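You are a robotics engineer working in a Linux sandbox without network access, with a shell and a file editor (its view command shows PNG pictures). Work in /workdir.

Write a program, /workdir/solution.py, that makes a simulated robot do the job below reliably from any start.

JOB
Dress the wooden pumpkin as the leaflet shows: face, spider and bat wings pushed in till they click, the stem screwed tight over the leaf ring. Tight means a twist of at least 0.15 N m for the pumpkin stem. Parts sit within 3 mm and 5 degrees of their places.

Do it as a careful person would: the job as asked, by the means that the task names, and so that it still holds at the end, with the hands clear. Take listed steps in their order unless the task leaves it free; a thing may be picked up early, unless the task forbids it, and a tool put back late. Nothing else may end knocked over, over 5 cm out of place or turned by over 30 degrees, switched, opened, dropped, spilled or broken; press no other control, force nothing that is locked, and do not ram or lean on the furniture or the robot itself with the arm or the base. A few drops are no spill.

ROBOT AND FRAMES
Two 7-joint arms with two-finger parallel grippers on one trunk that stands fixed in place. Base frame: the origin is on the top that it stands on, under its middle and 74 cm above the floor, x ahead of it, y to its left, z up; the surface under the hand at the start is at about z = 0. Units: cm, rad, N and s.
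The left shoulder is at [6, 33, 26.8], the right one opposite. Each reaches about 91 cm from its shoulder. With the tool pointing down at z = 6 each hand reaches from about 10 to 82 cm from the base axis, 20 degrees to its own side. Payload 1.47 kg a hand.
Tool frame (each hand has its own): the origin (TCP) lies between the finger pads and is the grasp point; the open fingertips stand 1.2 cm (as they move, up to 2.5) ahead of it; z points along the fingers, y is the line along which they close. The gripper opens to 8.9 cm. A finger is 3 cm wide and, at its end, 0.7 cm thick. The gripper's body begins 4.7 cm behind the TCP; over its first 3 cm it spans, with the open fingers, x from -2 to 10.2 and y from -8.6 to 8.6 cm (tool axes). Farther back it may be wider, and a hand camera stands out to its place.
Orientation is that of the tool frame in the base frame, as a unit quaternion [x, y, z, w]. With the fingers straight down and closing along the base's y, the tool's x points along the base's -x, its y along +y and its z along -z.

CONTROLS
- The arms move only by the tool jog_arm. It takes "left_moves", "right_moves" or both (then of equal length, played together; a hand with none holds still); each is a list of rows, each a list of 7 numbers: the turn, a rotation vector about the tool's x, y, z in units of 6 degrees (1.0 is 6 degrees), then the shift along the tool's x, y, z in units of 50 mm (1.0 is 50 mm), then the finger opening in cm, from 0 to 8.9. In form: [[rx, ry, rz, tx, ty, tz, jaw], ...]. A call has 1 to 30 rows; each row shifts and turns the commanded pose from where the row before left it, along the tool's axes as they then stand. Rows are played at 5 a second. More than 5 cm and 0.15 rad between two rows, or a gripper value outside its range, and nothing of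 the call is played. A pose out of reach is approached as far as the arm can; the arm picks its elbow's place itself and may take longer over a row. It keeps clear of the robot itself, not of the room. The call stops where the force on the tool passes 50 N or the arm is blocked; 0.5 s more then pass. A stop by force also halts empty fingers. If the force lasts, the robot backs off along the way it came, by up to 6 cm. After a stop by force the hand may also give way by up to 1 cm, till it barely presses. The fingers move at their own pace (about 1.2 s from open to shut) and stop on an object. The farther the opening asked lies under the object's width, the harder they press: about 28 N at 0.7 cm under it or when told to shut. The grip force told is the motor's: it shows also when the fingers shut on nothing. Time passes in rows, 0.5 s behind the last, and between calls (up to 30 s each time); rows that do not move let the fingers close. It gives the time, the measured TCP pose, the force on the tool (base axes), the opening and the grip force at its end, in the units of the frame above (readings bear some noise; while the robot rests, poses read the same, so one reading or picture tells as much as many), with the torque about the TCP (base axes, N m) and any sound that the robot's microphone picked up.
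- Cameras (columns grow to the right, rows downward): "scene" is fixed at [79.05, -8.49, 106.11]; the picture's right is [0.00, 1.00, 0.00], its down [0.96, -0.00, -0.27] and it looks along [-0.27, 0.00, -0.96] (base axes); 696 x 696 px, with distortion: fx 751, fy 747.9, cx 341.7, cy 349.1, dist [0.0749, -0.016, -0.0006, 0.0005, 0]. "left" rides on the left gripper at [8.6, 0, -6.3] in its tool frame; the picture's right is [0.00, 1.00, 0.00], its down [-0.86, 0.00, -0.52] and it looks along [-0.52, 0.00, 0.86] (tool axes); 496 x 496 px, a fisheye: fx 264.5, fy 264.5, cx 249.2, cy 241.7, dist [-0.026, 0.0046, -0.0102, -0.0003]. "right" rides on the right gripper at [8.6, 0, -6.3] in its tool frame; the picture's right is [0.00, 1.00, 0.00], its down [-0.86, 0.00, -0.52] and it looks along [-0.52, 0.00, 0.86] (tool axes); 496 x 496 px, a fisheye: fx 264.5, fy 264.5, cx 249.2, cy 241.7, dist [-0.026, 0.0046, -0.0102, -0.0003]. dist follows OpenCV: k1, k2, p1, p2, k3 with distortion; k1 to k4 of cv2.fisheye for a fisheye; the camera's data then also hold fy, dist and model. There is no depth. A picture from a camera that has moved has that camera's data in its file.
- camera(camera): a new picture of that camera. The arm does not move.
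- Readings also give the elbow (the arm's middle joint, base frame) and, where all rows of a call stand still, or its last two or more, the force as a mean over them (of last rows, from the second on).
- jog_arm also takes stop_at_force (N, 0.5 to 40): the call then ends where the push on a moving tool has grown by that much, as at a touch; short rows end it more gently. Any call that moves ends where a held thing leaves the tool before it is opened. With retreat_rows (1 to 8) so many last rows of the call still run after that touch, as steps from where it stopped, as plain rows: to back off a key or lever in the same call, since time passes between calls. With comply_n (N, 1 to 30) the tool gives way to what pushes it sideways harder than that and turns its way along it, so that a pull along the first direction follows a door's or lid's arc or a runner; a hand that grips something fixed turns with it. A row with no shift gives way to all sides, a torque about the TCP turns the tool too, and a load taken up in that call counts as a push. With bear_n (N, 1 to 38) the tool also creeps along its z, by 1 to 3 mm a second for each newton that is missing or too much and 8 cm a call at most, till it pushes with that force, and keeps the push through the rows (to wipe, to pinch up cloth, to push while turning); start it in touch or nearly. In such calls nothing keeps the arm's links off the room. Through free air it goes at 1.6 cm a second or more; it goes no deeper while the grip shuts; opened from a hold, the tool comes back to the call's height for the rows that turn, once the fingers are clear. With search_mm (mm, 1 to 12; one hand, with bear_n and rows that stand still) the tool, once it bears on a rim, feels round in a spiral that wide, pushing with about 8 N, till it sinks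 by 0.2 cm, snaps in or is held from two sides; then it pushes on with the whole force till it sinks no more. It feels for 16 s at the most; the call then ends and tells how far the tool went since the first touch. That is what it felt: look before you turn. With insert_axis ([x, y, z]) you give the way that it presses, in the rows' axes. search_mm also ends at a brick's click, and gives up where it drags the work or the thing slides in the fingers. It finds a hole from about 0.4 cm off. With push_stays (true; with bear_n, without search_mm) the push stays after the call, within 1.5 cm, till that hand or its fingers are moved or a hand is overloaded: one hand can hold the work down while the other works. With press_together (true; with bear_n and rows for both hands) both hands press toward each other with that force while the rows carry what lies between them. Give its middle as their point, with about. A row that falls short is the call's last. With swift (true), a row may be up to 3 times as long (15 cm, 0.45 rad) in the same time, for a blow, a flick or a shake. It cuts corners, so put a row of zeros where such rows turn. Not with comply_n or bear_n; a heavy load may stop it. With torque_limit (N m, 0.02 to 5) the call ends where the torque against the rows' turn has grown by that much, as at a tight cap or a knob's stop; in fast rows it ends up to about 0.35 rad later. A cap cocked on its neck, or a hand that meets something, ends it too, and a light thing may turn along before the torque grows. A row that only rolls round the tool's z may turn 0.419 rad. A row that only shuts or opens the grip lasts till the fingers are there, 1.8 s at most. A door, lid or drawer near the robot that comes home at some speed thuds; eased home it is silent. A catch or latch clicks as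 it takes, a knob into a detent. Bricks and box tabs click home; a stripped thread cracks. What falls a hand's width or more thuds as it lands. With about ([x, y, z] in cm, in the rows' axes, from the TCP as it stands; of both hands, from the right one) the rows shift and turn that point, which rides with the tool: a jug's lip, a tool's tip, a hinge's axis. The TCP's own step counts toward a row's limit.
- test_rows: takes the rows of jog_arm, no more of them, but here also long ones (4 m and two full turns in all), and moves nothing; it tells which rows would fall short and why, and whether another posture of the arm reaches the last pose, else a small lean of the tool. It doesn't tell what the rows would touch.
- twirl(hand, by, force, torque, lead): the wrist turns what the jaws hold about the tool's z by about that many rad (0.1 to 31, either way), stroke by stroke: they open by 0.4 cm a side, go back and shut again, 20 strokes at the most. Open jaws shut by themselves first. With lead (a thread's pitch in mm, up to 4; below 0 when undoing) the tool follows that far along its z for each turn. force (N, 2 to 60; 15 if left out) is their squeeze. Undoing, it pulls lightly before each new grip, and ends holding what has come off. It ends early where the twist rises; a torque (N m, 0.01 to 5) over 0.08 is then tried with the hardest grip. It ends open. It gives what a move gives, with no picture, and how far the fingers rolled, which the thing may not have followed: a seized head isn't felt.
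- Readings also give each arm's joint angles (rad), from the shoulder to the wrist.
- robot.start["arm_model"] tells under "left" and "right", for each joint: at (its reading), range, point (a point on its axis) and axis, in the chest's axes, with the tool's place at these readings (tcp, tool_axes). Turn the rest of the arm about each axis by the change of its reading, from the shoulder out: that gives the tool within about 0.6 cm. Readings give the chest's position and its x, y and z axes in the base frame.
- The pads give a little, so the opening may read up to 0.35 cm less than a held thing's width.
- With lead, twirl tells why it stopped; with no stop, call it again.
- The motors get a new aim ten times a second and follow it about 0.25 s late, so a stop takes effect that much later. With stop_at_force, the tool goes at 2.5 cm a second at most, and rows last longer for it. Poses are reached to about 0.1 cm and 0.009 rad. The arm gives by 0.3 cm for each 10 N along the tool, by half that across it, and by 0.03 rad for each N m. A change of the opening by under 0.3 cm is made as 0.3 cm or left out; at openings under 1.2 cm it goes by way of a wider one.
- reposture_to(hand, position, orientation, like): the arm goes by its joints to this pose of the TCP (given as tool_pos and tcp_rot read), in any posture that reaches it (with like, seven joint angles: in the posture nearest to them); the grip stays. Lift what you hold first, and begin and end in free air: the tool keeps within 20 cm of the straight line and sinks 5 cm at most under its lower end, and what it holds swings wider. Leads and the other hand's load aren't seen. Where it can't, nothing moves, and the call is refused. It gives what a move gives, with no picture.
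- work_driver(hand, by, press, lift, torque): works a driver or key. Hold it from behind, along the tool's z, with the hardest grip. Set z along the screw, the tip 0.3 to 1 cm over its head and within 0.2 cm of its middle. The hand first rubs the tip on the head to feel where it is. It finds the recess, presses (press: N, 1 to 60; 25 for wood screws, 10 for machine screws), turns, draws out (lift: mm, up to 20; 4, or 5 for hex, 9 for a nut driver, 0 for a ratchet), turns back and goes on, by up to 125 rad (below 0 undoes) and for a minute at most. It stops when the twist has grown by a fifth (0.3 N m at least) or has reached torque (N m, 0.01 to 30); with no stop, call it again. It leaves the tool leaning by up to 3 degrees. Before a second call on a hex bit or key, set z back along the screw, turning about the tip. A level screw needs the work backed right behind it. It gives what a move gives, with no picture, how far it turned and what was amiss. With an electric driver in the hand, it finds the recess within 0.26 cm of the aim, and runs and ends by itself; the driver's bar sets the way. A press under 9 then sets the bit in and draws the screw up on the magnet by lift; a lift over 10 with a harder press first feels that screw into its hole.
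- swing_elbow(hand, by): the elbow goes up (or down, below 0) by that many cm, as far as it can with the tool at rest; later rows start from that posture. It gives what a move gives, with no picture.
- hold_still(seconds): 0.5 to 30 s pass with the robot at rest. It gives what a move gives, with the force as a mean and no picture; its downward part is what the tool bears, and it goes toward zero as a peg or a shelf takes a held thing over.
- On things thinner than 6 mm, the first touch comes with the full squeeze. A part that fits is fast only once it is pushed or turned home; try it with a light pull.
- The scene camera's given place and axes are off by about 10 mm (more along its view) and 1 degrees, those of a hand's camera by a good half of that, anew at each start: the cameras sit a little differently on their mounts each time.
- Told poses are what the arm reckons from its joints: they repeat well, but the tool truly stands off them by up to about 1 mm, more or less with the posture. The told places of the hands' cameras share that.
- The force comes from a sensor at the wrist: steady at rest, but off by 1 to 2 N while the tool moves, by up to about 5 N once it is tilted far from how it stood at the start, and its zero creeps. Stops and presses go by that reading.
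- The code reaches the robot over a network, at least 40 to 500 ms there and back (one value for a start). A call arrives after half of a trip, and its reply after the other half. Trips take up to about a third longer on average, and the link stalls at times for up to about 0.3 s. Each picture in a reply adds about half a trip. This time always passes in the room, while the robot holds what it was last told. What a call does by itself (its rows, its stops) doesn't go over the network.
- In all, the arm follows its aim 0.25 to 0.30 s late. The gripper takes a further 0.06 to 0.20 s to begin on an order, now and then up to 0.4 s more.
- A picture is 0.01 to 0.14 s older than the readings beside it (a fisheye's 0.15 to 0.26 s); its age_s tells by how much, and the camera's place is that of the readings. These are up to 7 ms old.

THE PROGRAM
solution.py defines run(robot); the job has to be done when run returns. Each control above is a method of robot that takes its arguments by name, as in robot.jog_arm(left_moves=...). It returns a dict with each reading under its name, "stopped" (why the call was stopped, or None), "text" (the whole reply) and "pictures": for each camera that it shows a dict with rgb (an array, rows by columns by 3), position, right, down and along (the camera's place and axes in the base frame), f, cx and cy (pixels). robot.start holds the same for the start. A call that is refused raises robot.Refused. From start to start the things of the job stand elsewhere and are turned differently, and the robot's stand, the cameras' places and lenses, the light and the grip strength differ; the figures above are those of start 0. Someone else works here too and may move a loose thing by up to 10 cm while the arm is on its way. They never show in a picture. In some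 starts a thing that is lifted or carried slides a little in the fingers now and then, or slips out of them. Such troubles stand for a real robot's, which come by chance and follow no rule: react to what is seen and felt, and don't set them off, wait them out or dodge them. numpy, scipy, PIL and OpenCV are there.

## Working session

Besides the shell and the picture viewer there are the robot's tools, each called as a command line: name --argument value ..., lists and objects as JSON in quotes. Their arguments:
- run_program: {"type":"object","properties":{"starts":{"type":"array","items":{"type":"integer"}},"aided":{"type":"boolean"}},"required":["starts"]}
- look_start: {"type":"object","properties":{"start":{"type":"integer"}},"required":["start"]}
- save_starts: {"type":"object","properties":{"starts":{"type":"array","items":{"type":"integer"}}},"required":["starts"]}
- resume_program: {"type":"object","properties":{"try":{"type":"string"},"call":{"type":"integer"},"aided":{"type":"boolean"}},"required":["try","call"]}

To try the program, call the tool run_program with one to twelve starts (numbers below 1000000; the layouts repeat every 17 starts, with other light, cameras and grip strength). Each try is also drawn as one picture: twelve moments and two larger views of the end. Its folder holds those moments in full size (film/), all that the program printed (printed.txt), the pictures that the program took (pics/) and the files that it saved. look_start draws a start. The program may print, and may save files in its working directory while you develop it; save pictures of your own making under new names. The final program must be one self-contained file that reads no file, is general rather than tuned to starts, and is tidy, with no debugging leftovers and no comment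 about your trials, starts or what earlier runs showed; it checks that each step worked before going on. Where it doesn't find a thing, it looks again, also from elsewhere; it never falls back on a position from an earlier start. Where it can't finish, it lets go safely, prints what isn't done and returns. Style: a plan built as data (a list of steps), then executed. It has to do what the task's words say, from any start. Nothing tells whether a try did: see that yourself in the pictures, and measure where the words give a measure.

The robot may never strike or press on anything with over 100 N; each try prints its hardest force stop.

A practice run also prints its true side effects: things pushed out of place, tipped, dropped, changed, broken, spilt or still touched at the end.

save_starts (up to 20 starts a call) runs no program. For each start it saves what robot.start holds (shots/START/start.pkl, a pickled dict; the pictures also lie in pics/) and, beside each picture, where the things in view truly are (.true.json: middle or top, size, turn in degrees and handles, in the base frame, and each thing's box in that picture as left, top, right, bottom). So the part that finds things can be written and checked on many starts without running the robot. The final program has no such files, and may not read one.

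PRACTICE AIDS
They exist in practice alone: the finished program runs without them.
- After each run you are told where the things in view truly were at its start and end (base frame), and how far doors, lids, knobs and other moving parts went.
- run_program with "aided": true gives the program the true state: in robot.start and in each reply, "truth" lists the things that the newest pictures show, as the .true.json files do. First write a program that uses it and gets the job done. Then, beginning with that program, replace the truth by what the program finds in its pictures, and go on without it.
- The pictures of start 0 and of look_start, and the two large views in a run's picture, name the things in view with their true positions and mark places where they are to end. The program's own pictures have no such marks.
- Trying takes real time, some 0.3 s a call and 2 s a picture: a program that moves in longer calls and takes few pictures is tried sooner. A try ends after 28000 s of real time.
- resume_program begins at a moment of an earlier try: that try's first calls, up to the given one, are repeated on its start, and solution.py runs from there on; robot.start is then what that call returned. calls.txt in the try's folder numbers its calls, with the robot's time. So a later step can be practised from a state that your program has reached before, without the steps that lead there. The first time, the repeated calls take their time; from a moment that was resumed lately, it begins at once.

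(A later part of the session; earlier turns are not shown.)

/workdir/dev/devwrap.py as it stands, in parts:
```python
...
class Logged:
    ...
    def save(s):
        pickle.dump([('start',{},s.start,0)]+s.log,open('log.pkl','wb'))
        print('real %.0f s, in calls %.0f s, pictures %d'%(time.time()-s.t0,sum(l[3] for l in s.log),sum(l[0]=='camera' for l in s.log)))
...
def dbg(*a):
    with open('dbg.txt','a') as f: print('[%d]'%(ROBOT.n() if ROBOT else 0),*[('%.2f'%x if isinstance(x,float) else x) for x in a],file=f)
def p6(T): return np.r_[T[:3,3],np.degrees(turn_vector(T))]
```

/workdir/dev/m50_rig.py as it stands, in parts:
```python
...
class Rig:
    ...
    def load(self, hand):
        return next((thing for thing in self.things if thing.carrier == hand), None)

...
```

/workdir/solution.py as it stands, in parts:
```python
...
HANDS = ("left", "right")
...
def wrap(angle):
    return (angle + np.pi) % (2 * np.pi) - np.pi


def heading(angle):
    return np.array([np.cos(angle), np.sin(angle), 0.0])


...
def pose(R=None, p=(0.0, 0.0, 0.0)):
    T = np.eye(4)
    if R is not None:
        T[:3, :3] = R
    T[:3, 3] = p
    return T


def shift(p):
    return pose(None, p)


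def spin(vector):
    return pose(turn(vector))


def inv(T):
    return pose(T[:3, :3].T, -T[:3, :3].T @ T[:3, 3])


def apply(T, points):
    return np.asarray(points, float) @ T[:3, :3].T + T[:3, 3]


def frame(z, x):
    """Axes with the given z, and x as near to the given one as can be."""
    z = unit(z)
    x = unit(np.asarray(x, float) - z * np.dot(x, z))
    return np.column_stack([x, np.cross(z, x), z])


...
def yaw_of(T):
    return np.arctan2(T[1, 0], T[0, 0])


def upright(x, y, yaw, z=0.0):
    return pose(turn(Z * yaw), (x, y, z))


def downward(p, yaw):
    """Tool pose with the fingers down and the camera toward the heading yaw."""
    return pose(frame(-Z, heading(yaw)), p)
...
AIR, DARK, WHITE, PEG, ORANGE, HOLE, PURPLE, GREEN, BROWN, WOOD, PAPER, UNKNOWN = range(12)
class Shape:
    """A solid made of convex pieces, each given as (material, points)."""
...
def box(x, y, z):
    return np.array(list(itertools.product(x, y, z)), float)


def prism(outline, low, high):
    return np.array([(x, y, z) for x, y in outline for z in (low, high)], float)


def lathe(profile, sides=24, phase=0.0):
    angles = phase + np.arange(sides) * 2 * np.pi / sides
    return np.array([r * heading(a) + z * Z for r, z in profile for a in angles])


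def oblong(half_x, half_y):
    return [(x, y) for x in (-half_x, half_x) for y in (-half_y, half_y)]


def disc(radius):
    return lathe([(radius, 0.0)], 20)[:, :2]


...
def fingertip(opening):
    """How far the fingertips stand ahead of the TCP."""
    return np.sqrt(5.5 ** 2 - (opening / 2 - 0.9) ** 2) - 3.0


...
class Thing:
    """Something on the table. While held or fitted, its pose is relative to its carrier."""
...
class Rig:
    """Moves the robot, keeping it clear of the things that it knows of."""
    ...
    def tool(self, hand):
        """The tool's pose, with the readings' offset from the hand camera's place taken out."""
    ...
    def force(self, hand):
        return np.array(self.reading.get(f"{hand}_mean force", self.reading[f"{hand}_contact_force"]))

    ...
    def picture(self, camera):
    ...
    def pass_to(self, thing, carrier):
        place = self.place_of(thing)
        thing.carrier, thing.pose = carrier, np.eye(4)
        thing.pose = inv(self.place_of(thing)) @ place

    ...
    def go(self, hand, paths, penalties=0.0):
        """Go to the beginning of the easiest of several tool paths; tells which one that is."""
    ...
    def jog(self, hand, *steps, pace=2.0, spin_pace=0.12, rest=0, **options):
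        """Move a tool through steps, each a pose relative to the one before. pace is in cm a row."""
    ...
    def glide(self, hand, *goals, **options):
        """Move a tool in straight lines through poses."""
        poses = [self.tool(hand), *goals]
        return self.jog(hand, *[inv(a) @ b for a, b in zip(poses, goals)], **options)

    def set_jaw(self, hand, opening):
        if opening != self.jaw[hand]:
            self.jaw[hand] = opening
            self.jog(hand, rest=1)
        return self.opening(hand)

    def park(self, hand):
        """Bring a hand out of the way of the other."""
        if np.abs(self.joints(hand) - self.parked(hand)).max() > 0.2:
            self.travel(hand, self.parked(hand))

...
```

```bash
cd /workdir/dev && cat t0.py cal0.py mont.py a8.py a9.py kin0.py; ls ../runs/007*/pics
```

```text
import pickle,glob
for f in ('m00_head.py','m10_geom.py','m20_shapes.py','m30_view.py','kin0.py'): exec(open('/workdir/dev/'+f).read())
from mont import mont
np.set_printoptions(precision=3,suppress=True,linewidth=170)
def load(run):
    out=[];last=None
    for n,k,r,t in pickle.load(open(glob.glob(f'/workdir/runs/{run}*/log.pkl')[0],'rb')):
        if n=='camera':
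            c=k['camera']; v=View(r['pictures'][c]); v.cam=c; v.truth=r.get('truth'); v.last=last
            if c!='scene': v.tool=pose(Rotation.from_quat(last[c+'_tcp_rot']).as_matrix(),last[c+'_tool_pos'])
            out.append(v)
        elif 'clock' in r: last=r
    return out
exec(open('/workdir/dev/cal0.py').read())
def ortho(v,T,xr,yr,ppc=40,grid=1.0,gamma=0.6):
    xs=np.arange(xr[0],xr[1],1/ppc); ys=np.arange(yr[1],yr[0],-1/ppc)
    P=np.stack([*np.meshgrid(xs,ys),np.zeros((len(ys),len(xs)))],-1)
    u=v.pixels(apply(T,P)).astype(np.float32)
    im=cv2.remap(v.rgb,u[...,0],u[...,1],cv2.INTER_CUBIC)
    im=(255*(im/255.)**gamma).astype(np.uint8); o=im.copy()
    for x in np.arange(np.ceil(xr[0]),xr[1],grid):
        c=int(round((x-xr[0])*ppc)); cv2.line(o,(c,0),(c,9999),(255,0,0) if x==0 else (0,255,255),1)
    for y in np.arange(np.ceil(yr[0]),yr[1],grid):
        c=int(round((yr[1]-y)*ppc)); cv2.line(o,(0,c),(9999,c),(255,0,0) if y==0 else (0,255,255),1)
    return cv2.addWeighted(im,.6,o,.4,0)
def toolT(r,h): return pose(Rotation.from_quat(r[h+'_tcp_rot']).as_matrix(),r[h+'_tool_pos'])
def show(v,items,size=300,covers=(),skip=(),half=None,centre=None):
    """items: list of (shape,T)"""
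    s,T=items[0]; c=v.pixels(apply(T,s.middle if centre is None else centre))
    if half is None: half=1.25*s.radius/np.linalg.norm(apply(T,s.middle)-v.eye)*v.focal[0]
    k=size/2/half; A=np.array([[k,0,size/2-k*c[0]],[0,k,size/2-k*c[1]]])
    im=cv2.warpAffine((255*(v.rgb/255.)**.7).astype(np.uint8),A,(size,size),flags=cv2.INTER_CUBIC)
    for s,T in items:
        l=outline(s,T,v,covers,skip)
        if not len(l.points): continue
        n,px,off,tr=find_edges(l,T,v,3)
        for p,t,o in zip(v.pixels(apply(T,l.points)),tr,off):
            q=np.round(A@[*p,1]).astype(int)
            cv2.rectangle(im,tuple(q),tuple(q+[1,0]),(0,255,0) if t>.5 and abs(o)<1 else (255,0,0),-1)
    return im
def tune(build,p0,cases,steps,rounds=3,**kw):
    """cases: list of [views,T,spread]; fits shape parameters"""
    p=np.array(p0,float)
    for it in range(rounds):
        s=build(p); data=[]
        for c in cases:
            f=fit_outline(s,c[1],c[0],c[2],**kw); c[3:]=[f]
            for v in c[0]:
                l=outline(s,f.pose,v,(),kw.get('skip',()))
                if len(l.points): data.append((c,v,f.pose,l,*find_edges(l,f.pose,v,4 if it<rounds-1 else 2)))
        S=[build(p+e*st) for e,st in zip(np.eye(len(p)),steps)]
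        rows=[];r=[];w=[]; nv=len(data)
        for k,(c,v,T,l,n,px,off,tr) in enumerate(data):
            at=v.pixels(apply(T,l.points)); J=np.zeros((len(at),len(p)+6*len(cases)+3*nv))
            for j,s2 in enumerate(S):
                l2=outline(s2,T,v,(),kw.get('skip',()))
                if not len(l2.points): continue
                a2=v.pixels(apply(T,l2.points)); d,i=cKDTree(np.c_[a2,3*l2.outward]).query(np.c_[at,3*l.outward])
                J[:,j]=((a2[i]-at)*n).sum(1)*(d<4)
            A=pose(None,apply(T,s.middle)); ci=[id(x) for x in cases].index(id(c))
            for j in range(6): J[:,len(p)+6*ci+j]=((v.pixels(apply(nudge(A,1e-3*np.eye(6)[j]*c[2][j])@inv(A)@T,l.points))-at)*n).sum(1)/1e-3
            for j in range(3): J[:,len(p)+6*len(cases)+3*k+j]=((v.pixels(apply(T,l.points)+np.eye(3)[j]*v.slack)-at)*n).sum(1)
            rows.append(J); r.append(off); w.append(tr*l.weight)
        J=np.vstack(rows); r=np.concatenate(r); w0=np.concatenate(w); x=np.zeros(J.shape[1])
        P=np.diag(np.r_[np.full(len(p),0.01),np.ones(len(x)-len(p))])
        for tol in (3,2,1,.7,.7):
            w=w0/(1+((r-J@x)/tol)**2)**2; H=J.T@(J*w[:,None])+P; x=np.linalg.solve(H,J.T@(w*r))
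        p=p+x[:len(p)]*steps
    print('p',p,'\nsd',np.sqrt(np.diag(np.linalg.inv(H)))[:len(p)]*steps,'med %.2f'%np.median(np.abs(r-J@x)),[round(c[3].support,2) for c in cases])
    return p
MOUNT=pose(frame([-0.5172,0,0.8559],Y),[8.6,0,-6.3])
def features(v):
    g=cv2.cvtColor(v.rgb,cv2.COLOR_RGB2GRAY)
    g=cv2.createCLAHE(2.0,(4,4)).apply(cv2.GaussianBlur(g,(0,0),0.6))
    yy,xx=np.mgrid[:g.shape[0],:g.shape[1]]
    m=(np.hypot(xx-v.centre[0],yy-v.centre[1])<265)&((yy<275)|((yy<420)&(np.abs(xx-v.centre[0])<70)))
    k,d=cv2.SIFT_create(1200,contrastThreshold=0.015,enable_precise_upscale=True).detectAndCompute(g,m.astype(np.uint8))
    v.feat=v.local_rays(np.array([p.pt for p in k])); v.desc=np.sqrt(d/d.sum(1,keepdims=True))
def epi(A,B,a,b):
    a=a@A[:3,:3].T;b=b@B[:3,:3].T;t=unit(B[:3,3]-A[:3,3])
    na,nb=np.cross(t,a),np.cross(t,b)
    return (na*b).sum(1)/np.sqrt((na*na).sum(1)+(nb*nb).sum(1)+1e-9)*264
def calib(V,told,slack=1.0,verbose=True):
    for v in V:
        if not hasattr(v,'feat'): features(v)
    pairs=[]
    for i,j in itertools.combinations(range(len(V)),2):
        if np.linalg.norm(told[i][:3,3]-told[j][:3,3])<3: continue
        S=V[i].desc@V[j].desc.T; best=S.argmax(1); top=np.sort(S,1)[:,-2:]
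        ok=(S.argmax(0)[best]==np.arange(len(S)))&((1-top[:,1])<0.6*(1-top[:,0]))
        a,b=V[i].feat[ok],V[j].feat[best[ok]]
        ok=np.abs(epi(told[i],told[j],a,b))<20
        if ok.sum()>8: pairs.append((i,j,a[ok],b[ok]))
    n=len(V)
    def res(x):
        P=[nudge(nudge(told[i],x[6+6*i:12+6*i]*slack*[.03,.03,.03,.001,.001,.001]),x[:6]*[.4,.4,.4,.012,.012,.012]) for i in range(n)]
        return np.concatenate([epi(P[i],P[j],a,b)/0.4 for i,j,a,b in pairs]),x
    x=np.zeros(6+6*n)
    for sc in (30,10,5,3,2,2,2):
        r=res(x)[0]; w=1/(1+(r/sc)**2)
        J=np.array([(res(x+1e-4*e)[0]-r)/1e-4 for e in np.eye(len(x))]).T
        H=J.T@(J*w[:,None]**2)+np.eye(len(x)); x=x-np.linalg.solve(H,J.T@(r*w**2)+x)
    r=res(x)[0]*0.4; sd=np.sqrt(np.diag(np.linalg.inv(H)))
    if verbose: print(len(pairs),len(r),(np.abs(r)<1).sum(),'med %.3f'%np.median(np.abs(r)),x[:3]*.4,np.degrees(x[3:6]*.012),'sd',sd[:3]*.4,'slack',(x[6:].reshape(-1,6)*slack).std(0))
    return x[:6]*[.4,.4,.4,.012,.012,.012]
import sys
from PIL import Image
def mont(files,out,cols=3,scale=1.0,crop=None):
    ims=[Image.open(f).convert('RGB') if isinstance(f,str) else Image.fromarray(f) for f in files]
    if crop: ims=[i.crop(crop) for i in ims]
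    ims=[i.resize((int(i.width*scale),int(i.height*scale)),Image.LANCZOS) for i in ims]
    w=max(i.width for i in ims); h=max(i.height for i in ims)
    cols=min(cols,len(ims))
    M=Image.new('RGB',(w*cols,h*((len(ims)+cols-1)//cols)))
    for k,i in enumerate(ims): M.paste(i,((k%cols)*w,(k//cols)*h))
    M.save(out)
if __name__=='__main__':
    mont(sys.argv[4:],sys.argv[1],int(sys.argv[2]),float(sys.argv[3]))
from t0 import *
V4=load('004'); V6=load('006'); C=pickle.load(open('c13.pkl','rb'))
for v in V6[:-1]: v.place=nudge(v.told,C[v.cam])
for v in V4: v.place=nudge(v.told,np.r_[.3,.04,.25,np.radians([-.26,-.24,-.6])])
def socket(az,el,r,z,x=0):
    az,el=np.radians([az,el]); n=heading(az)*np.cos(el)+Z*np.sin(el); R=frame(n,np.cross(Z,n))
    return pose(R,heading(az)*r+Z*z)@shift([x,0,0])
def build(p):
    fe,nr,nz,ex,ey,my,we,wr,wz,sa,se,sr,sz,hr,hs,mx,mh,st,sh,wx,wy,wa,wo=p
    N=socket(-90,fe,nr,nz); S=[(N,oblong(hs,hs)),(N@shift([ex,ey,0]),disc(hr)),(N@shift([-ex,ey,0]),disc(hr)),(N@shift([0,my,0]),oblong(mx,mh)),(socket(-wa,we,wr,wz,wo),oblong(wx,wy)),(socket(180+wa,we,wr,wz,-wo),oblong(wx,wy)),(socket(sa,se,sr,sz),disc(hr))]
    body=lathe([(8.8*np.cos(a),6.1+6.8*np.sin(a)) for a in np.linspace(-1.12,1.12,9)],20)
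    for T in [s[0] for s in S]+[shift([0,0,12.2])]:
        h=np.maximum((body-T[:3,3])@T[:3,2],0); body=body-h[:,None]*T[:3,2]
    return Shape([(ORANGE,body),(PEG,lathe([(st,12.1),(st,sh)]))]+[(HOLE,apply(T,prism(o,-.005,.01))) for T,o in S])
sp=[.2,.2,.01,.001,.001,.02]
cases=[[V4[:4]+V4[6:11],upright(45.7,.1,0),sp],[V6[2:7],upright(49.8,-.2,np.radians(-61)),sp]]
p0=[31.5,5.66,7.42,2.94,2.35,-2.95,30,7.5,7.8,42,55,5.75,10.5,.56,.5,.95,.4,.48,14.2,.5,.5,4,0]
st=np.array([2,.03,.03,.03,.03,.03,5,.03,.03,.4,5,.03,.03]+[.03]*8+[.3,.03])
p0=tune(build,p0,cases,st,5,skip=(ORANGE,))
print([(c[3].pose[:3,3],np.degrees(yaw_of(c[3].pose))) for c in cases])
ims=[show(v,[(build(p0),c[1])],300,skip=(ORANGE,),half=95) for c in cases for v in c[0]]
mont(ims,'../v/a.png',5)
from t0 import *
V5=load('005'); V6=load('006'); C=pickle.load(open('c13.pkl','rb'))
def tip(w): return np.sqrt(5.5**2-(w/2-.9)**2)-3.0
def grip(w):
    t=tip(w); h=w/2; P=[]
    for s in (1,-1):
        corner=[(x*(1.2+.35*np.cos(a)),t-.35+.35*np.sin(a)) for x in(1,-1) for a in np.linspace(0,np.pi/2,4)]+[(1.55,t-4),(-1.55,t-4)]
        P.append((DARK,[(x,s*y,z) for x,z in corner for y in (h,h+.62)]))
        P.append((DARK,box((-.8,.8),(s*h,s*(h+1.25)),(t-4.3,t-.85))))
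    P.append((WHITE,np.vstack([box((-2,2),(-4,4),(-4.7,)),box((-2.2,2.2),(-5,5),(-5.6,))])))
    return Shape(P)
ims=[]
for v,c in ((V6[7],C['right']),(V6[13],C['right']),(V6[16],C['left']),(V5[11],np.r_[.3,.04,.25,np.radians([-.26,-.24,-.6])])):
    v.place=nudge(MOUNT,c)
    ims.append(show(v,[(grip(v.last[v.cam+'_grip_width']),np.eye(4))],880,half=220,centre=np.array([0,0,-1.]))[200:700])
mont(ims,'../v/a.png',2)
class Chain:
    """Kinematics of one arm; every method takes a batch of postures."""

    def __init__(self, model, chest):
        self.at = np.array(model["at"])
        self.low, self.high = np.array(model["range"]).T
        self.points = apply(chest, model["point"])
        self.axes = unit(np.array(model["axis"]) @ chest[:3, :3].T)
        axes = np.array(model["tool_axes"])
        self.tool = chest @ pose(frame(axes[2], axes[0]), model["tcp"])
        self.skew = np.cross(np.eye(3), self.axes[:, None, :])

    def links(self, q):
        """How each link is displaced from the model's posture: (postures, 7, 4, 4)."""
        d = (np.atleast_2d(q) - self.at)[:, :, None, None]
        R = np.eye(3) + np.sin(d) * self.skew + (1 - np.cos(d)) * (self.skew @ self.skew)
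        A = np.zeros(R.shape[:2] + (4, 4))
        A[..., :3, :3] = R
        A[..., :3, 3] = self.points - np.einsum("njab,jb->nja", R, self.points)
        A[..., 3, 3] = 1
        for j in range(1, 7):
            A[:, j] = A[:, j - 1] @ A[:, j]
        return A

    def forward(self, q):
        return self.links(q)[:, 6] @ self.tool

    def jacobian(self, q):
        A = self.links(q)
        T = A[:, 6] @ self.tool
        axes = np.einsum("njab,jb->nja", A[..., :3, :3], self.axes)
        points = np.einsum("njab,jb->nja", A[..., :3, :3], self.points) + A[..., :3, 3]
        linear = np.cross(axes, T[:, None, :3, 3] - points) / 30.0
        return T, np.concatenate([linear, axes], 2).transpose(0, 2, 1)

    def solve(self, goal, q, rounds=40, margin=0.1):
        q = np.array(np.atleast_2d(q))
        for _ in range(rounds):
            T, J = self.jacobian(q)
            e = np.c_[(goal[..., :3, 3] - T[:, :3, 3]) / 30.0, turn_vector(goal[..., :3, :3] @ T[:, :3, :3].transpose(0, 2, 1))]
            miss = np.linalg.norm(e, axis=1)
            if miss.max() < 1e-4: break
            Jt = J.transpose(0, 2, 1)
            dq = (Jt @ np.linalg.solve(J @ Jt + 1e-3 * np.eye(6), e[..., None]))[..., 0]
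            dq *= np.minimum(1, 0.5 / np.maximum(np.abs(dq).max(1, keepdims=True), 1e-9))
            q = np.clip(q + dq, self.low + margin, self.high - margin)
        return q, miss < 2e-3

def best_q(ch,T,q0,n=200,seed=0):
    rng=np.random.default_rng(seed)
    s=np.array([0.5,0.2,0,1.6,0,1.2,0])+rng.normal(size=(n,7))*[0.6,0.4,0.7,0.3,1.0,0.8,2]
    q,ok=ch.solve(T,np.clip(s,ch.low+.1,ch.high-.1),margin=0.15)
    q=q[ok]
    if not len(q): return None
    m=np.minimum(q-ch.low,ch.high-q)
    c=(np.maximum(0,0.7-m)**2).sum(1)*4+1.0*q[:,2]**2+0.3*q[:,1]**2+0.1*q[:,4]**2+0.02*((q-q0)**2).sum(1)
    return q[np.argmin(c)]
def chains(start):
    return {h:Chain(start['arm_model'][h],pose(np.array(start['chest axes']).T,start['chest position'])) for h in HANDS}
def repo(b,h,T):
    if not hasattr(b,'ch'): b.ch=chains(b.r.start if 'arm_model' in b.r.start else pickle.load(open('/workdir/shots/0/start.pkl','rb')))
    q0=np.array(b.last[h+'_joint angles']); t0=b.last['clock']
    q=best_q(b.ch[h],T,q0)
    if q is None: print('no IK'); return None
    try:
        r=b.call('reposture_to',hand=h,position=T[:3,3].tolist(),orientation=Rotation.from_matrix(T[:3,:3]).as_quat().tolist(),like=q.tolist())
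    except b.r.Refused as e:
        print('REFUSED',e,q.round(2)); return None
    if r['stopped']: print('repo',h,'dt %.1f'%(r['clock']-t0),'maxdq %.2f'%np.abs(q-q0).max(),q.round(2),'dev %.2f'%np.abs(q-r[h+'_joint angles']).max(),np.round(gap(T,b.T(h)),3),r['stopped'])
    return r
000_left.json
000_left.png
000_right.json
000_right.png
000_scene.json
000_scene.png
005_scene.json
005_scene.png
008_left.json
008_left.png
012_left.json
012_left.png
016_left.json
016_left.png
021_left.json
021_left.png
024_left.json
024_left.png
031_left.json
031_left.png
036_right.json
036_right.png
039_right.json
039_right.png
043_right.json
043_right.png
048_right.json
048_right.png
052_right.json
052_right.png
059_right.json
059_right.png
```

View /workdir/start0/pics/000_scene.png

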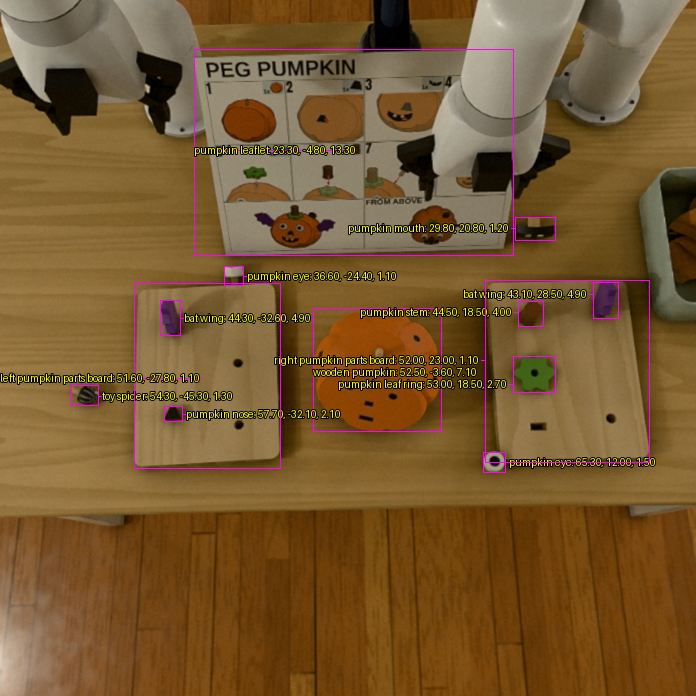

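```bash
cd /workdir/dev && python mont.py ../v/a.png 4 0.8 $(ls ../runs/007*/pics/*.png | grep -v -e 000_ -e scene)
```

```text
(no output)
```

View /workdir/v/a.png

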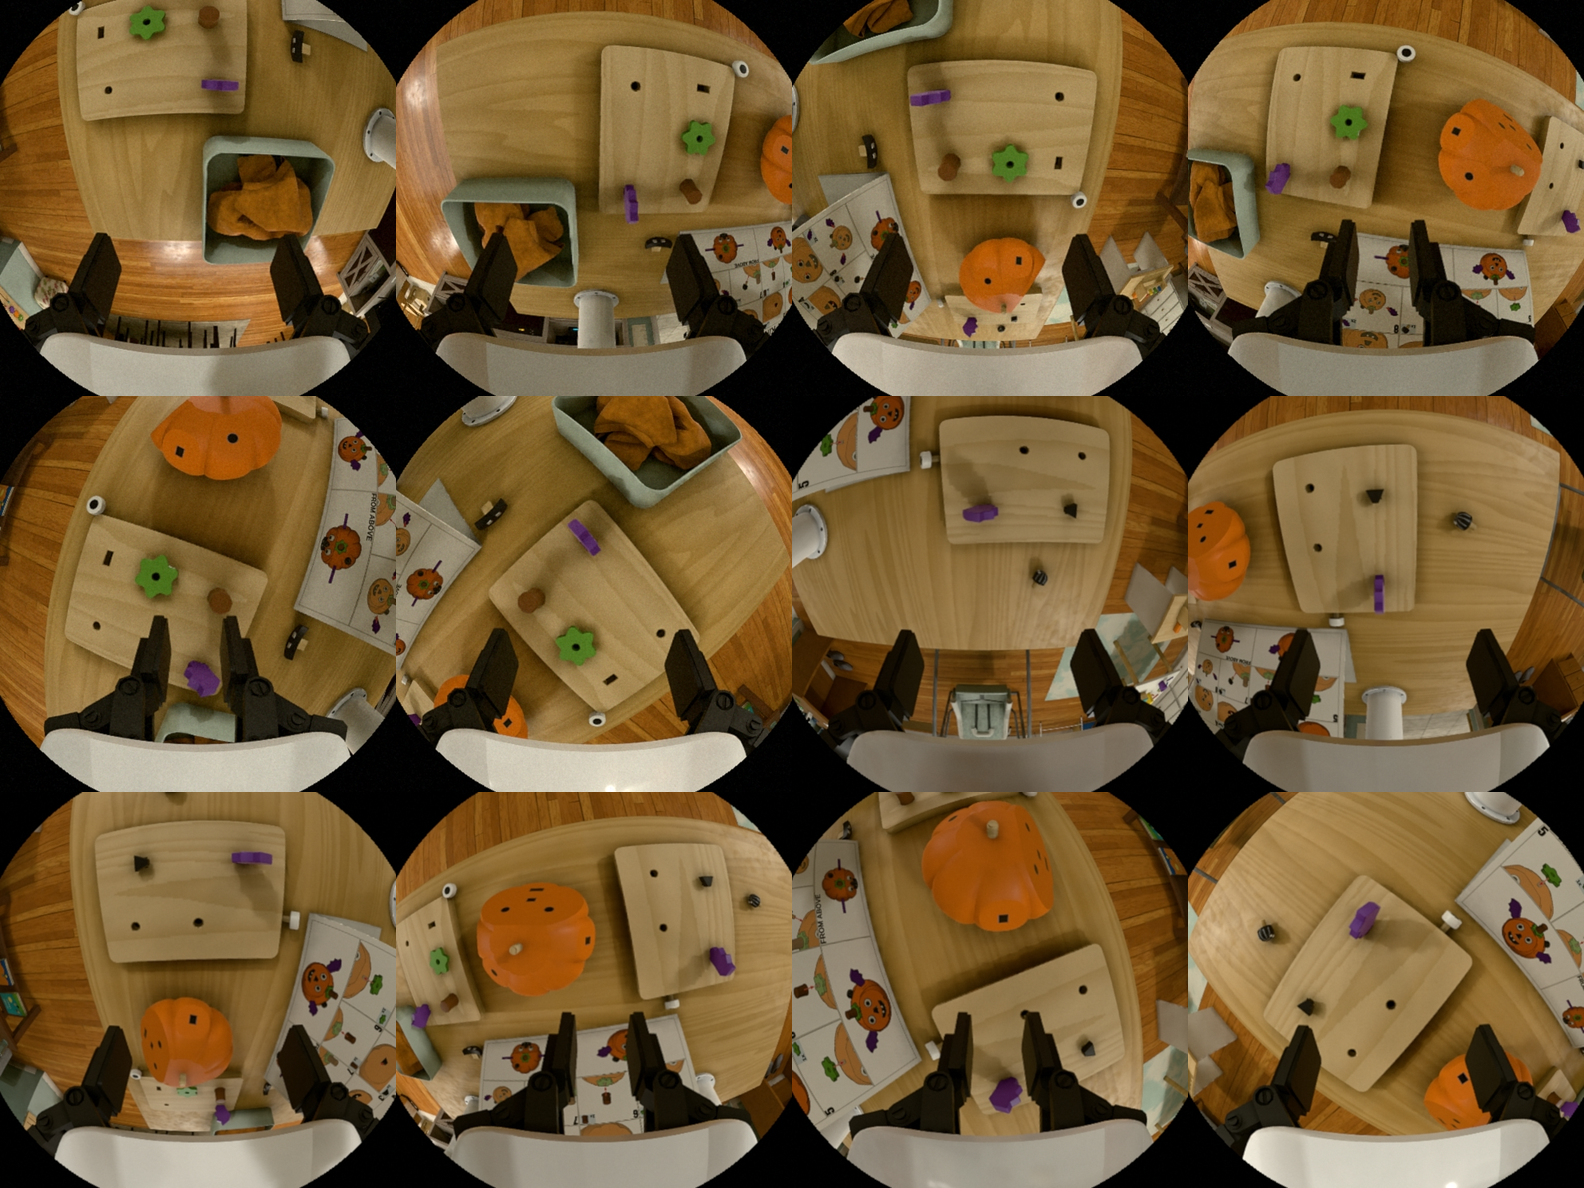

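```bash
cd /workdir && python -c "
import json,glob
d=json.load(open(glob.glob('shots/0/pics/*scene.true.json')[0]))
print(json.dumps(d)[:3500])
"; cat runs/007*/calls.txt | head -20; python - <<'E'
import json,glob
for s in range(17):
    seen={}
    for f in glob.glob(f'/workdir/shots/{s}/pics/*.true.json'):
        d=json.load(open(f))
        d=d if isinstance(d,list) else d.get('things')
        for t in d:
            seen[(t['name'],tuple(t.get('middle',t.get('top'))))]=t
    print(s,'; '.join(f"{k[0].split()[-1]} {k[1]} t{t.get('turn')} {t.get('tilt','')}" for k,t in seen.items() if k[0].split()[-1] in('pumpkin','nose','mouth','eye','spider')))
E
```

```text
{"time_s": 0.0, "things": [{"name": "wooden pumpkin", "centre": [52.5, -3.6, 7.1], "size": [17.6, 16.6, 14.2], "yaw": 76.0, "tilt": 0, "foot_top_z": [0.0, 14.2], "box": [313, 308, 441, 431]}, {"name": "pumpkin leaf ring", "centre": [53.0, 18.5, 2.7], "size": [5.5, 5.5, 0.9], "yaw": 90.0, "tilt": 0, "foot_top_z": [2.2, 3.1], "box": [513, 356, 555, 392]}, {"name": "pumpkin nose", "centre": [57.7, -32.1, 2.1], "size": [2.4, 1.8, 3.0], "yaw": 92.0, "tilt": 0, "foot_top_z": [0.6, 3.6], "box": [164, 406, 182, 421]}, {"name": "pumpkin mouth", "centre": [29.8, 20.8, 1.2], "size": [5.6, 2.4, 3.0], "yaw": 87.0, "tilt": 90, "foot_top_z": [0.0, 2.4], "box": [515, 217, 555, 240]}, {"name": "pumpkin eye", "centre": [36.6, -24.4, 1.1], "size": [2.7, 2.7, 3.0], "yaw": 163.0, "tilt": 63, "foot_top_z": [-1.0, 3.1], "box": [224, 266, 243, 285]}, {"name": "pumpkin eye", "centre": [65.3, 12.0, 1.5], "size": [2.7, 2.7, 3.0], "yaw": 118.0, "tilt": 0, "foot_top_z": [0.0, 3.0], "box": [483, 452, 505, 472]}, {"name": "pumpkin stem", "centre": [44.5, 18.5, 4.0], "size": [2.9, 2.9, 3.6], "yaw": 90.0, "tilt": 0, "foot_top_z": [2.2, 5.8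], "box": [518, 301, 543, 326]}, {"name": "toy spider", "centre": [54.3, -45.3, 1.3], "size": [2.6, 2.6, 3.5], "yaw": 65.0, "tilt": 90, "foot_top_z": [0.0, 2.6], "box": [71, 385, 98, 405]}, {"name": "bat wing", "centre": [44.3, -32.6, 4.9], "size": [1.2, 4.8, 8.6], "yaw": 92.0, "tilt": 0, "foot_top_z": [0.6, 9.2], "box": [160, 300, 180, 335]}, {"name": "bat wing", "centre": [43.1, 28.5, 4.9], "size": [1.2, 4.8, 8.6], "yaw": 90.0, "tilt": 0, "foot_top_z": [0.6, 9.2], "box": [593, 282, 618, 318]}, {"name": "pumpkin leaflet", "centre": [23.3, -4.8, 13.3], "size": [42.0, 19.3, 26.5], "yaw": 90.0, "tilt": 0, "foot_top_z": [0.0, 26.5], "box": [194, 49, 513, 255]}, {"name": "right pumpkin parts board", "centre": [52.0, 23.0, 1.1], "size": [20.0, 26.0, 2.2], "yaw": 90.0, "tilt": 0, "foot_top_z": [0.0, 2.2], "box": [485, 280, 649, 462]}, {"name": "left pumpkin parts board", "centre": [51.6, -27.8, 1.1], "size": [20.0, 26.0, 2.2], "yaw": 92.0, "tilt": 0, "foot_top_z": [0.0, 2.2], "box": [134, 283, 280, 468]}]}
1 2.0 s reposture_to
2 4.5 s reposture_to
3 5.6 s hold_still
4 5.7 s camera
5 7.1 s reposture_to
6 8.2 s hold_still
7 8.4 s camera
8 11.2 s reposture_to
9 12.4 s hold_still
10 12.5 s camera
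11 15.6 s reposture_to
12 16.7 s hold_still
13 16.9 s camera
14 19.0 s reposture_to
15 20.8 s jog_arm
16 22.0 s hold_still
17 22.1 s camera
18 25.6 s reposture_to
19 26.7 s hold_still
20 26.8 s cameraTraceback (most recent call last):
  File "<stdin>", line 8, in <module>
TypeError: 'NoneType' object is not iterable
```

```bash
cd /workdir && python - <<'E'
import json,glob
for s in range(17):
    seen={}
    for f in glob.glob(f'/workdir/shots/{s}/pics/*.true.json'):
        d=json.load(open(f))
        for t in d.get('things') or []:
            seen[(t['name'],tuple(t['centre']))]=t
    print(s,'; '.join(f"{k[0].split()[-1]} {k[1]} y{t['yaw']:.0f} t{t['tilt']}".replace(', ',',') for k,t in seen.items() if k[0].split()[-1] in('pumpkin','nose','mouth','eye','spider')))
E
```

```text
0 pumpkin (52.5,-3.6,7.1) y76 t0; nose (57.7,-32.1,2.1) y92 t0; mouth (29.8,20.8,1.2) y87 t90; eye (36.6,-24.4,1.1) y163 t63; eye (65.3,12.0,1.5) y118 t0; spider (54.3,-45.3,1.3) y65 t90
1 pumpkin (48.6,-0.7,7.1) y98 t0; nose (67.2,-23.6,0.9) y-122 t90; mouth (65.8,38.9,1.2) y-176 t90; eye (60.6,-33.5,1.1) y22 t64; eye (47.2,16.3,1.1) y-134 t64; spider (42.7,-34.0,1.3) y52 t90
2 pumpkin (57.4,7.3,7.1) y110 t0; nose (58.0,-21.5,2.1) y90 t0; mouth (60.5,28.5,2.1) y90 t0; eye (60.0,-12.5,2.1) y90 t0; eye (32.0,30.4,1.5) y26 t180; spider (67.7,-10.4,1.3) y103 t90
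3 pumpkin (53.9,1.4,7.1) y-172 t0; nose (66.5,-32.0,0.9) y-13 t90; mouth (60.5,18.5,2.1) y90 t0; eye (57.2,-15.6,1.5) y116 t180; eye (49.1,39.3,1.5) y135 t180; spider (59.0,-27.1,2.4) y102 t0
4 pumpkin (46.8,10.3,7.1) y-93 t0; nose (66.5,-28.6,0.9) y-17 t90; mouth (61.2,30.1,2.1) y93 t0; eye (64.0,-6.1,1.5) y-115 t0; eye (33.8,28.0,1.5) y-172 t180; spider (53.2,-4.4,1.3) y-50 t90
5 pumpkin (55.5,6.4,7.1) y43 t0; nose (37.9,-6.8,0.9) y145 t90; mouth (58.4,25.8,2.1) y88 t0; eye (62.2,-29.5,1.4) y-7 t94; eye (57.7,35.9,2.1) y88 t0; spider (51.0,-12.5,2.4) y90 t0
6 pumpkin (56.5,-3.5,7.1) y164 t0; nose (58.0,-31.5,2.1) y90 t0; mouth (58.7,37.9,1.5) y-180 t180; eye (60.0,-22.5,2.1) y90 t0; eye (52.0,34.5,1.4) y8 t94; spider (44.0,-8.5,1.3) y-176 t90
7 pumpkin (49.2,-4.2,7.1) y-80 t0; nose (57.7,-32.5,2.1) y85 t0; mouth (62.5,18.2,2.1) y104 t0; eye (68.9,-11.1,1.1) y8 t63; eye (68.9,34.0,1.5) y136 t180; spider (37.1,-28.3,1.3) y99 t90
8 pumpkin (45.7,0.1,7.1) y0 t0; nose (56.2,-13.7,0.9) y-148 t90; mouth (48.3,36.3,1.0) y-2 t60; eye (68.5,-20.6,1.4) y-92 t94; eye (64.3,34.0,1.5) y4 t0; spider (37.2,-32.3,1.3) y-109 t90
9 pumpkin (57.0,-2.6,7.1) y6 t0; nose (61.6,-38.9,0.9) y22 t90; mouth (60.8,20.2,2.1) y91 t0; eye (47.7,-42.4,1.5) y162 t180; eye (48.1,9.0,1.5) y-133 t180; spider (37.4,-23.1,1.3) y-140 t90
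10 pumpkin (55.2,7.7,7.1) y-112 t0; nose (67.2,-20.0,0.9) y-118 t90; mouth (66.9,41.5,1.2) y-78 t90; eye (57.6,-5.3,1.5) y32 t180; eye (47.9,49.0,1.5) y93 t180; spider (49.4,-5.6,1.3) y-2 t90
11 pumpkin (48.1,3.0,7.1) y30 t0; nose (53.6,-10.4,0.9) y99 t90; mouth (54.7,24.8,2.1) y87 t0; eye (34.8,-6.5,1.5) y167 t180; eye (61.5,35.7,1.1) y98 t63; spider (32.0,-28.6,1.3) y26 t90
12 pumpkin (49.0,3.0,7.1) y90 t0; nose (62.3,-33.7,0.9) y17 t90; mouth (43.9,40.1,1.2) y20 t90; eye (59.9,-10.5,1.5) y36 t0; eye (65.4,38.9,1.5) y-135 t0; spider (37.2,-13.8,1.3) y72 t90
13 pumpkin (49.8,-0.2,7.1) y-61 t0; nose (58.0,-31.5,2.1) y90 t0; mouth (60.5,18.5,2.1) y90 t0; eye (46.4,-42.7,1.5) y-16 t180; eye (33.7,33.1,1.1) y-97 t63; spider (54.0,-15.3,1.3) y58 t90
14 pumpkin (52.7,8.9,7.1) y118 t0; nose (48.5,-29.2,0.9) y113 t90; mouth (58.4,29.4,2.1) y88 t0; eye (65.7,-26.9,1.5) y-83 t0; eye (70.0,30.7,1.5) y-23 t180; spider (50.8,-11.1,2.4) y91 t0
15 pumpkin (56.2,9.2,7.1) y7 t0; nose (60.5,-29.8,0.9) y80 t90; mouth (71.0,28.6,1.5) y-80 t180; eye (36.4,-8.0,1.5) y-30 t180; eye (50.9,47.4,1.5) y72 t180; spider (52.4,-9.9,2.4) y92 t0
16 pumpkin (54.5,10.2,7.1) y179 t0; nose (56.5,-29.3,0.9) y112 t90; mouth (61.9,29.8,2.1) y95 t0; eye (55.6,-1.2,1.5) y13 t180; eye (64.3,18.8,1.5) y-75 t180; spider (37.6,-19.9,1.3) y-108 t90
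```

```bash
cd /workdir/dev && cat > m25_toy.py <<'E'
# ---------------------------------------------------------------- the toy
# A part's frame lies under its head on the peg's axis: z points out of the pumpkin and y upward on it.

PEG_LENGTH, CROWN, STUD_TOP, RING_HEIGHT, STEM_HEIGHT, BOARD_TOP = 1.6, 12.2, 14.1, 0.9, 3.6, 2.2


def socket(azimuth, elevation, radius, height, aside=0.0):
    """A hole's frame in the pumpkin's, whose face looks along -y."""
    azimuth, elevation = np.radians([azimuth, elevation])
    normal = heading(azimuth) * np.cos(elevation) + Z * np.sin(elevation)
    return pose(frame(normal, np.cross(Z, normal)), heading(azimuth) * radius + Z * height) @ shift(X * aside)


FACE = socket(-90, 32, 5.6, 7.32)
HOLES = {
    "nose": (FACE, oblong(0.546, 0.546)),
    "mouth": (FACE @ shift((0, -2.725, 0)), oblong(0.948, 0.374)),
    "left eye": (FACE @ shift((2.9, 2.475, 0)), disc(0.54)),
    "right eye": (FACE @ shift((-2.9, 2.475, 0)), disc(0.54)),
    "spider": (socket(42.3, 51.6, 5.83, 10.525), disc(0.54)),
    "left wing": (socket(0, 25, 7.85, 8.1, -0.42), oblong(0.45, 0.66)),
    "right wing": (socket(180, 25, 7.85, 8.1, 0.42), oblong(0.45, 0.66)),
}
SEATS = {**{name: seat for name, (seat, _) in HOLES.items()},
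         "leaf ring": shift(CROWN * Z), "stem": shift((CROWN + RING_HEIGHT) * Z)}


def pumpkin_shape():
    body = lathe([(8.6 * np.cos(a), 6.1 + 6.8 * np.sin(a)) for a in np.linspace(-1.12, 1.12, 9)], 20)
    for seat in [shift(CROWN * Z)] + [seat for seat, _ in HOLES.values()]:
        body -= np.maximum((body - seat[:3, 3]) @ seat[:3, 2], 0)[:, None] * seat[:3, 2]
    holes = [(HOLE, apply(seat, prism(rim, -0.005, 0.01))) for seat, rim in HOLES.values()]
    return Shape([(ORANGE, body), (PEG, prism(disc(0.495), CROWN - 0.1, STUD_TOP))] + holes)


def pegged(rim, *head):
    return Shape([(PEG, prism(rim, -PEG_LENGTH, 0.02)), *head], 0.1)


def mouth_shape():
    xs = np.linspace(-2.8, 2.8, 7)
    cuts = [[(x, 0.6 + 0.55 * (x / 2.8) ** 2), (x, -1.13 + 1.25 * (x / 2.8) ** 2)] for x in xs]
    lips = [(DARK, prism(a + b, 0, 1.35)) for a, b in zip(cuts, cuts[1:])]
    teeth = [(WHITE, box((0.45 * s, 1.35 * s), (-0.22, 0.58), (1.3, 1.39))) for s in (-1, 1)]
    return pegged(oblong(0.9, 0.35), *lips, *teeth)


def wing_shape():
    rim = np.array([(1.05, 0), (1.8, 2.0), (2.7, 3.55), (2.2, 5.25), (0.35, 7.0), (-0.1, 5.75), (-1.25, 5.3),
                    (-1.0, 4.1), (-1.9, 3.0), (-1.2, 2.1), (-1.5, 0.95), (-1.05, 0)])
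    plates = [(0, 1, 9, 10, 11), (1, 2, 3, 7, 8, 9), (2, 3, 5, 6, 7), (2, 3, 4, 5), (0, 1, 7, 9)]
    return pegged(oblong(0.4, 0.6), *[(PURPLE, np.roll(prism(rim[list(p)], -0.6, 0.6), 1, axis=1)) for p in plates])


def ring_shape():
    angles = np.linspace(-np.pi / 6, np.pi / 6, 7)
    leaves = [[(0, 0)] + [(2.5 + 0.37 * np.cos(6 * a)) * heading(a + k * np.pi / 3)[:2] for a in angles] for k in range(6)]
    return Shape([(GREEN, prism(rim, 0, RING_HEIGHT)) for rim in leaves + [disc(2.1)]]
                 + [(DARK, prism(disc(0.55), -0.01, RING_HEIGHT + 0.01))])


SHAPES = {
    "pumpkin": pumpkin_shape(),
    "nose": pegged(oblong(0.5, 0.5), (DARK, prism([(-1.15, -0.9), (1.15, -0.9), (-0.38, 0.9), (0.38, 0.9)], 0, 1.4))),
    "mouth": mouth_shape(),
    "eye": pegged(disc(0.5), (WHITE, prism(disc(1.33), 0, 1.38)), (DARK, prism(disc(0.65), 1.3, 1.4))),
    "spider": pegged(disc(0.5), (DARK, lathe([(1.3, 0), (1.3, 1.2), (0.7, 1.9)], 16))),
    "wing": wing_shape(),
    "ring": ring_shape(),
    "stem": Shape([(BROWN, lathe([(1.35, 0), (1.35, STEM_HEIGHT)], 8, np.pi / 8))]),
}
E
cat > truth.py <<'E'
KIND={'wooden pumpkin':'pumpkin','pumpkin leaf ring':'ring','pumpkin nose':'nose','pumpkin mouth':'mouth','pumpkin eye':'eye','pumpkin stem':'stem','toy spider':'spider','bat wing':'wing'}
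def truth_things(truth):
    out=[]
    for t in truth:
        k=KIND.get(t['name']); c=np.array(t['centre']); s=np.array(t['size']); T=upright(c[0],c[1],np.radians(t['yaw']),c[2])
        if k and t['tilt']<5:
            off={'pumpkin':(0,0,7.1),'ring':(0,0,.45),'stem':(0,0,1.8),'wing':(0,.4,2.7),'spider':(0,0,.15)}.get(k,(0,0,-.1))
            out.append(Thing(k,SHAPES[k],T@shift(-np.array(off))))
        elif 'leaflet' in t['name']:
            out.append(Thing('leaflet',Shape([(PAPER,np.vstack([box((-21,21),(-9.65,9.65),(-13.3,)),box((-21,21),(-1,9.65),(13.3,))]))],1),T))
        else: out.append(Thing('x '+t['name'],Shape([(UNKNOWN,box(*[(-a/2,a/2) for a in s]))],1),T))
    return out
def tr(robot,*names):
    r=robot.camera(camera='scene')
    for t in r['truth']:
        if any(n in t['name'] for n in names): dbg('TRUE',t['name'],t['centre'],t['yaw'],t['tilt'],{k:v for k,v in t.items() if k not in('name','centre','yaw','tilt','size','box','foot_top_z')})
    return r['truth']
def st(rig,h,label=''):
    r=rig.reading
    dbg(label,h,'t %.1f'%r['clock'],rig.tool(h)[:3,3],'F',rig.force(h),'M',np.array(r[h+'_moment'])*100,'w',r[h+'_grip_width'],r[h+'_grasp_force'],r['stopped'] or '')
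E
cat > e7.py <<'E'
def grasp(T,depth,w,roll):
    return T@pose(frame(-Z,heading(roll)),Z*(depth+fingertip(w)))
def run(robot):
    global ROBOT
    ROBOT=robot=Logged(robot); rig=Rig(robot)
    try:
        rig.things=truth_things(robot.truth)
        for h in HANDS: rig.park(h)
        rig.things=truth_things(tr(robot,'wooden','nose'))
        get=lambda k:[t for t in rig.things if t.kind==k][0]
        P=get('pumpkin'); p=P.pose[:3,3]
        d=wrap(np.radians(-10)-yaw_of(P.pose))
        rig.set_jaw('left',4.0)
        paths=[[downward(p+Z*20,a),downward(p+Z*15.1,a),downward(p+Z*15.4,a+d/2),downward(p+Z*15.4,a+d)] for a in np.radians([45,90,135])-d]
        path=paths[rig.go('left',paths)]
        rig.picture('left'); rig.glide('left',path[1]); rig.set_jaw('left',0); st(rig,'left','gripped')
        rig.pass_to(P,'left')
        rig.jog('left',shift(-.6*Z),spin(-d*Z),shift(.6*Z),spin_pace=.1); rig.pass_to(P,None); st(rig,'left','turned')
        rig.jog('left',shift(.3*Z),rest=2); st(rig,'left','pressed')
        tr(robot,'wooden'); dbg(p6(P.pose))
        N=get('nose'); h='right'
        rig.set_jaw(h,3.2)
        G=grasp(N.pose,.3,1.8,0); rig.go(h,[[G@shift(-6*Z),G]]); rig.picture(h); rig.glide(h,G); rig.set_jaw(h,0); st(rig,h,'gripped'); rig.pass_to(N,h)
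        rig.jog(h,shift(-6*Z)); st(rig,h,'lifted'); rig.picture(h)
        S=P.pose@SEATS['nose']@inv(N.pose)
        rig.go(h,[[S@shift(-6*Z),S]]); rig.picture(h); dbg('seat',S[:3,3])
        rig.glide(h,S@shift(-2.0*Z)); rig.picture(h); rig.picture('left'); st(rig,h,'before')
        for i in range(14):
            rig.jog(h,shift(.2*Z),rest=2); st(rig,h,'step'); dbg('   ',(inv(S)@rig.tool(h))[:3,3],rig.force(h)@S[:3,:3],'holder',rig.force('left'),rig.tool('left')[:3,3])
            if rig.reading['stopped'] or abs(rig.force(h)@S[:3,2])>35: break
        rig.picture(h); tr(robot,'wooden','nose')
        rig.set_jaw(h,3.2); rig.jog(h,shift(-5*Z)); rig.picture(h); tr(robot,'wooden','nose')
    except Exception: dbg(traceback.format_exc())
    finally: robot.save()
E
cat > b.sh <<'E'
#!/bin/bash
cd /workdir/dev; for f in m[0-9]*.py devwrap.py truth.py "$@"; do cat $f; echo; echo; done > ../solution.py
E
chmod +x b.sh; ./b.sh e7.py; python -c "exec(open('../solution.py').read())"
```

```text
(no output)
```

run_program --starts '[2]' --aided true

```text
start 2: the program ran to its end; ended at 5 s after 3 calls; force stops 0; side effects: none; picture: runs/008_start2/film.png
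truly, at the start (base frame, cm): wooden pumpkin middle [57.4, 7.3, 7.1], turned 110.0 degrees; pumpkin leaf ring middle [53.0, 28.5, 2.7], turned 90.0 degrees; pumpkin nose middle [58.0, -21.5, 2.1], turned 90.0 degrees; pumpkin mouth middle [60.5, 28.5, 2.1], turned 90.0 degrees; pumpkin eye middle [60.0, -12.5, 2.1], turned 90.0 degrees; pumpkin eye middle [32.0, 30.4, 1.5], turned 26.0 degrees; pumpkin stem middle [44.5, 28.5, 4.0], turned 90.0 degrees; toy spider middle [67.7, -10.4, 1.3], turned 103.0 degrees; bat wing middle [44.6, -21.5, 4.9], turned 90.0 degrees; bat wing middle [43.1, 38.5, 4.9], turned 90.0 degrees; pumpkin leaflet middle [23.3, 0.7, 13.3], turned 83.0 degrees; right pumpkin parts board middle [52.0, 33.0, 1.1], turned 90.0 degrees; left pumpkin parts board middle [52.0, -17.0, 1.1], turned 90.0 degrees
truly, at the end (base frame, cm): wooden pumpkin middle [57.4, 7.3, 7.1], turned 110.0 degrees; pumpkin leaf ring middle [53.0, 28.5, 2.7], turned 90.0 degrees; pumpkin nose middle [58.0, -21.5, 2.1], turned 90.0 degrees; pumpkin mouth middle [60.5, 28.5, 2.1], turned 90.0 degrees; pumpkin eye middle [60.0, -12.5, 2.1], turned 90.0 degrees; pumpkin eye middle [32.0, 30.4, 1.5], turned 26.0 degrees; pumpkin stem middle [44.5, 28.5, 4.0], turned 90.0 degrees; toy spider middle [67.7, -10.4, 1.3], turned 103.0 degrees; bat wing middle [44.6, -21.5, 4.9], turned 90.0 degrees; bat wing middle [43.1, 38.5, 4.9], turned 90.0 degrees; right pumpkin parts board middle [52.0, 33.0, 1.1], turned 90.0 degrees; left pumpkin parts board middle [52.0, -17.0, 1.1], turned 90.0 degrees; orange t-shirt middle [33.3, 59.2, 3.3], its own corners (two of the hem, then the upper outer ends) [[38.8, 62.3, 0.6], [37.7, 55.7, 0.6], [35.2, 50.8, 0.8], [30.5, 61.6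, 0.5]], the middle of its top edge [33.3, 53.0, 3.1], 21% lying open; small laundry bin middle [34.5, 58.5, 3.8], turned 90.0 degrees
real 5 s, in calls 5 s, pictures 1
```

```bash
cd /workdir && cat runs/008*/dbg.txt
```

```text
[3] TRUE wooden pumpkin [57.4, 7.3, 7.1] 110.00 0 {}
[3] TRUE pumpkin nose [58.0, -21.5, 2.1] 90.00 0 {}
[3] Traceback (most recent call last):
  File "solution.py", line 963, in run
    rig.things=truth_things(tr(robot,'wooden','nose'))
               ~~~~~~~~~~~~^^^^^^^^^^^^^^^^^^^^^^^^^^^
  File "solution.py", line 937, in truth_things
    k=KIND.get(t['name']); c=np.array(t['centre']); s=np.array(t['size']); T=upright(c[0],c[1],np.radians(t['yaw']),c[2])
                                                               ~^^^^^^^^
KeyError: 'size'
```

```bash
cd /workdir/dev && sed -i "s/    for t in truth:\n        k=/X/; s/^        k=KIND.get(t\['name'\]);/        if 'size' not in t: continue\n        k=KIND.get(t['name']);/" truth.py && sed -i "/rig.things=truth_things(tr/d" e7.py && ./b.sh e7.py
```

```text
(no output)
```

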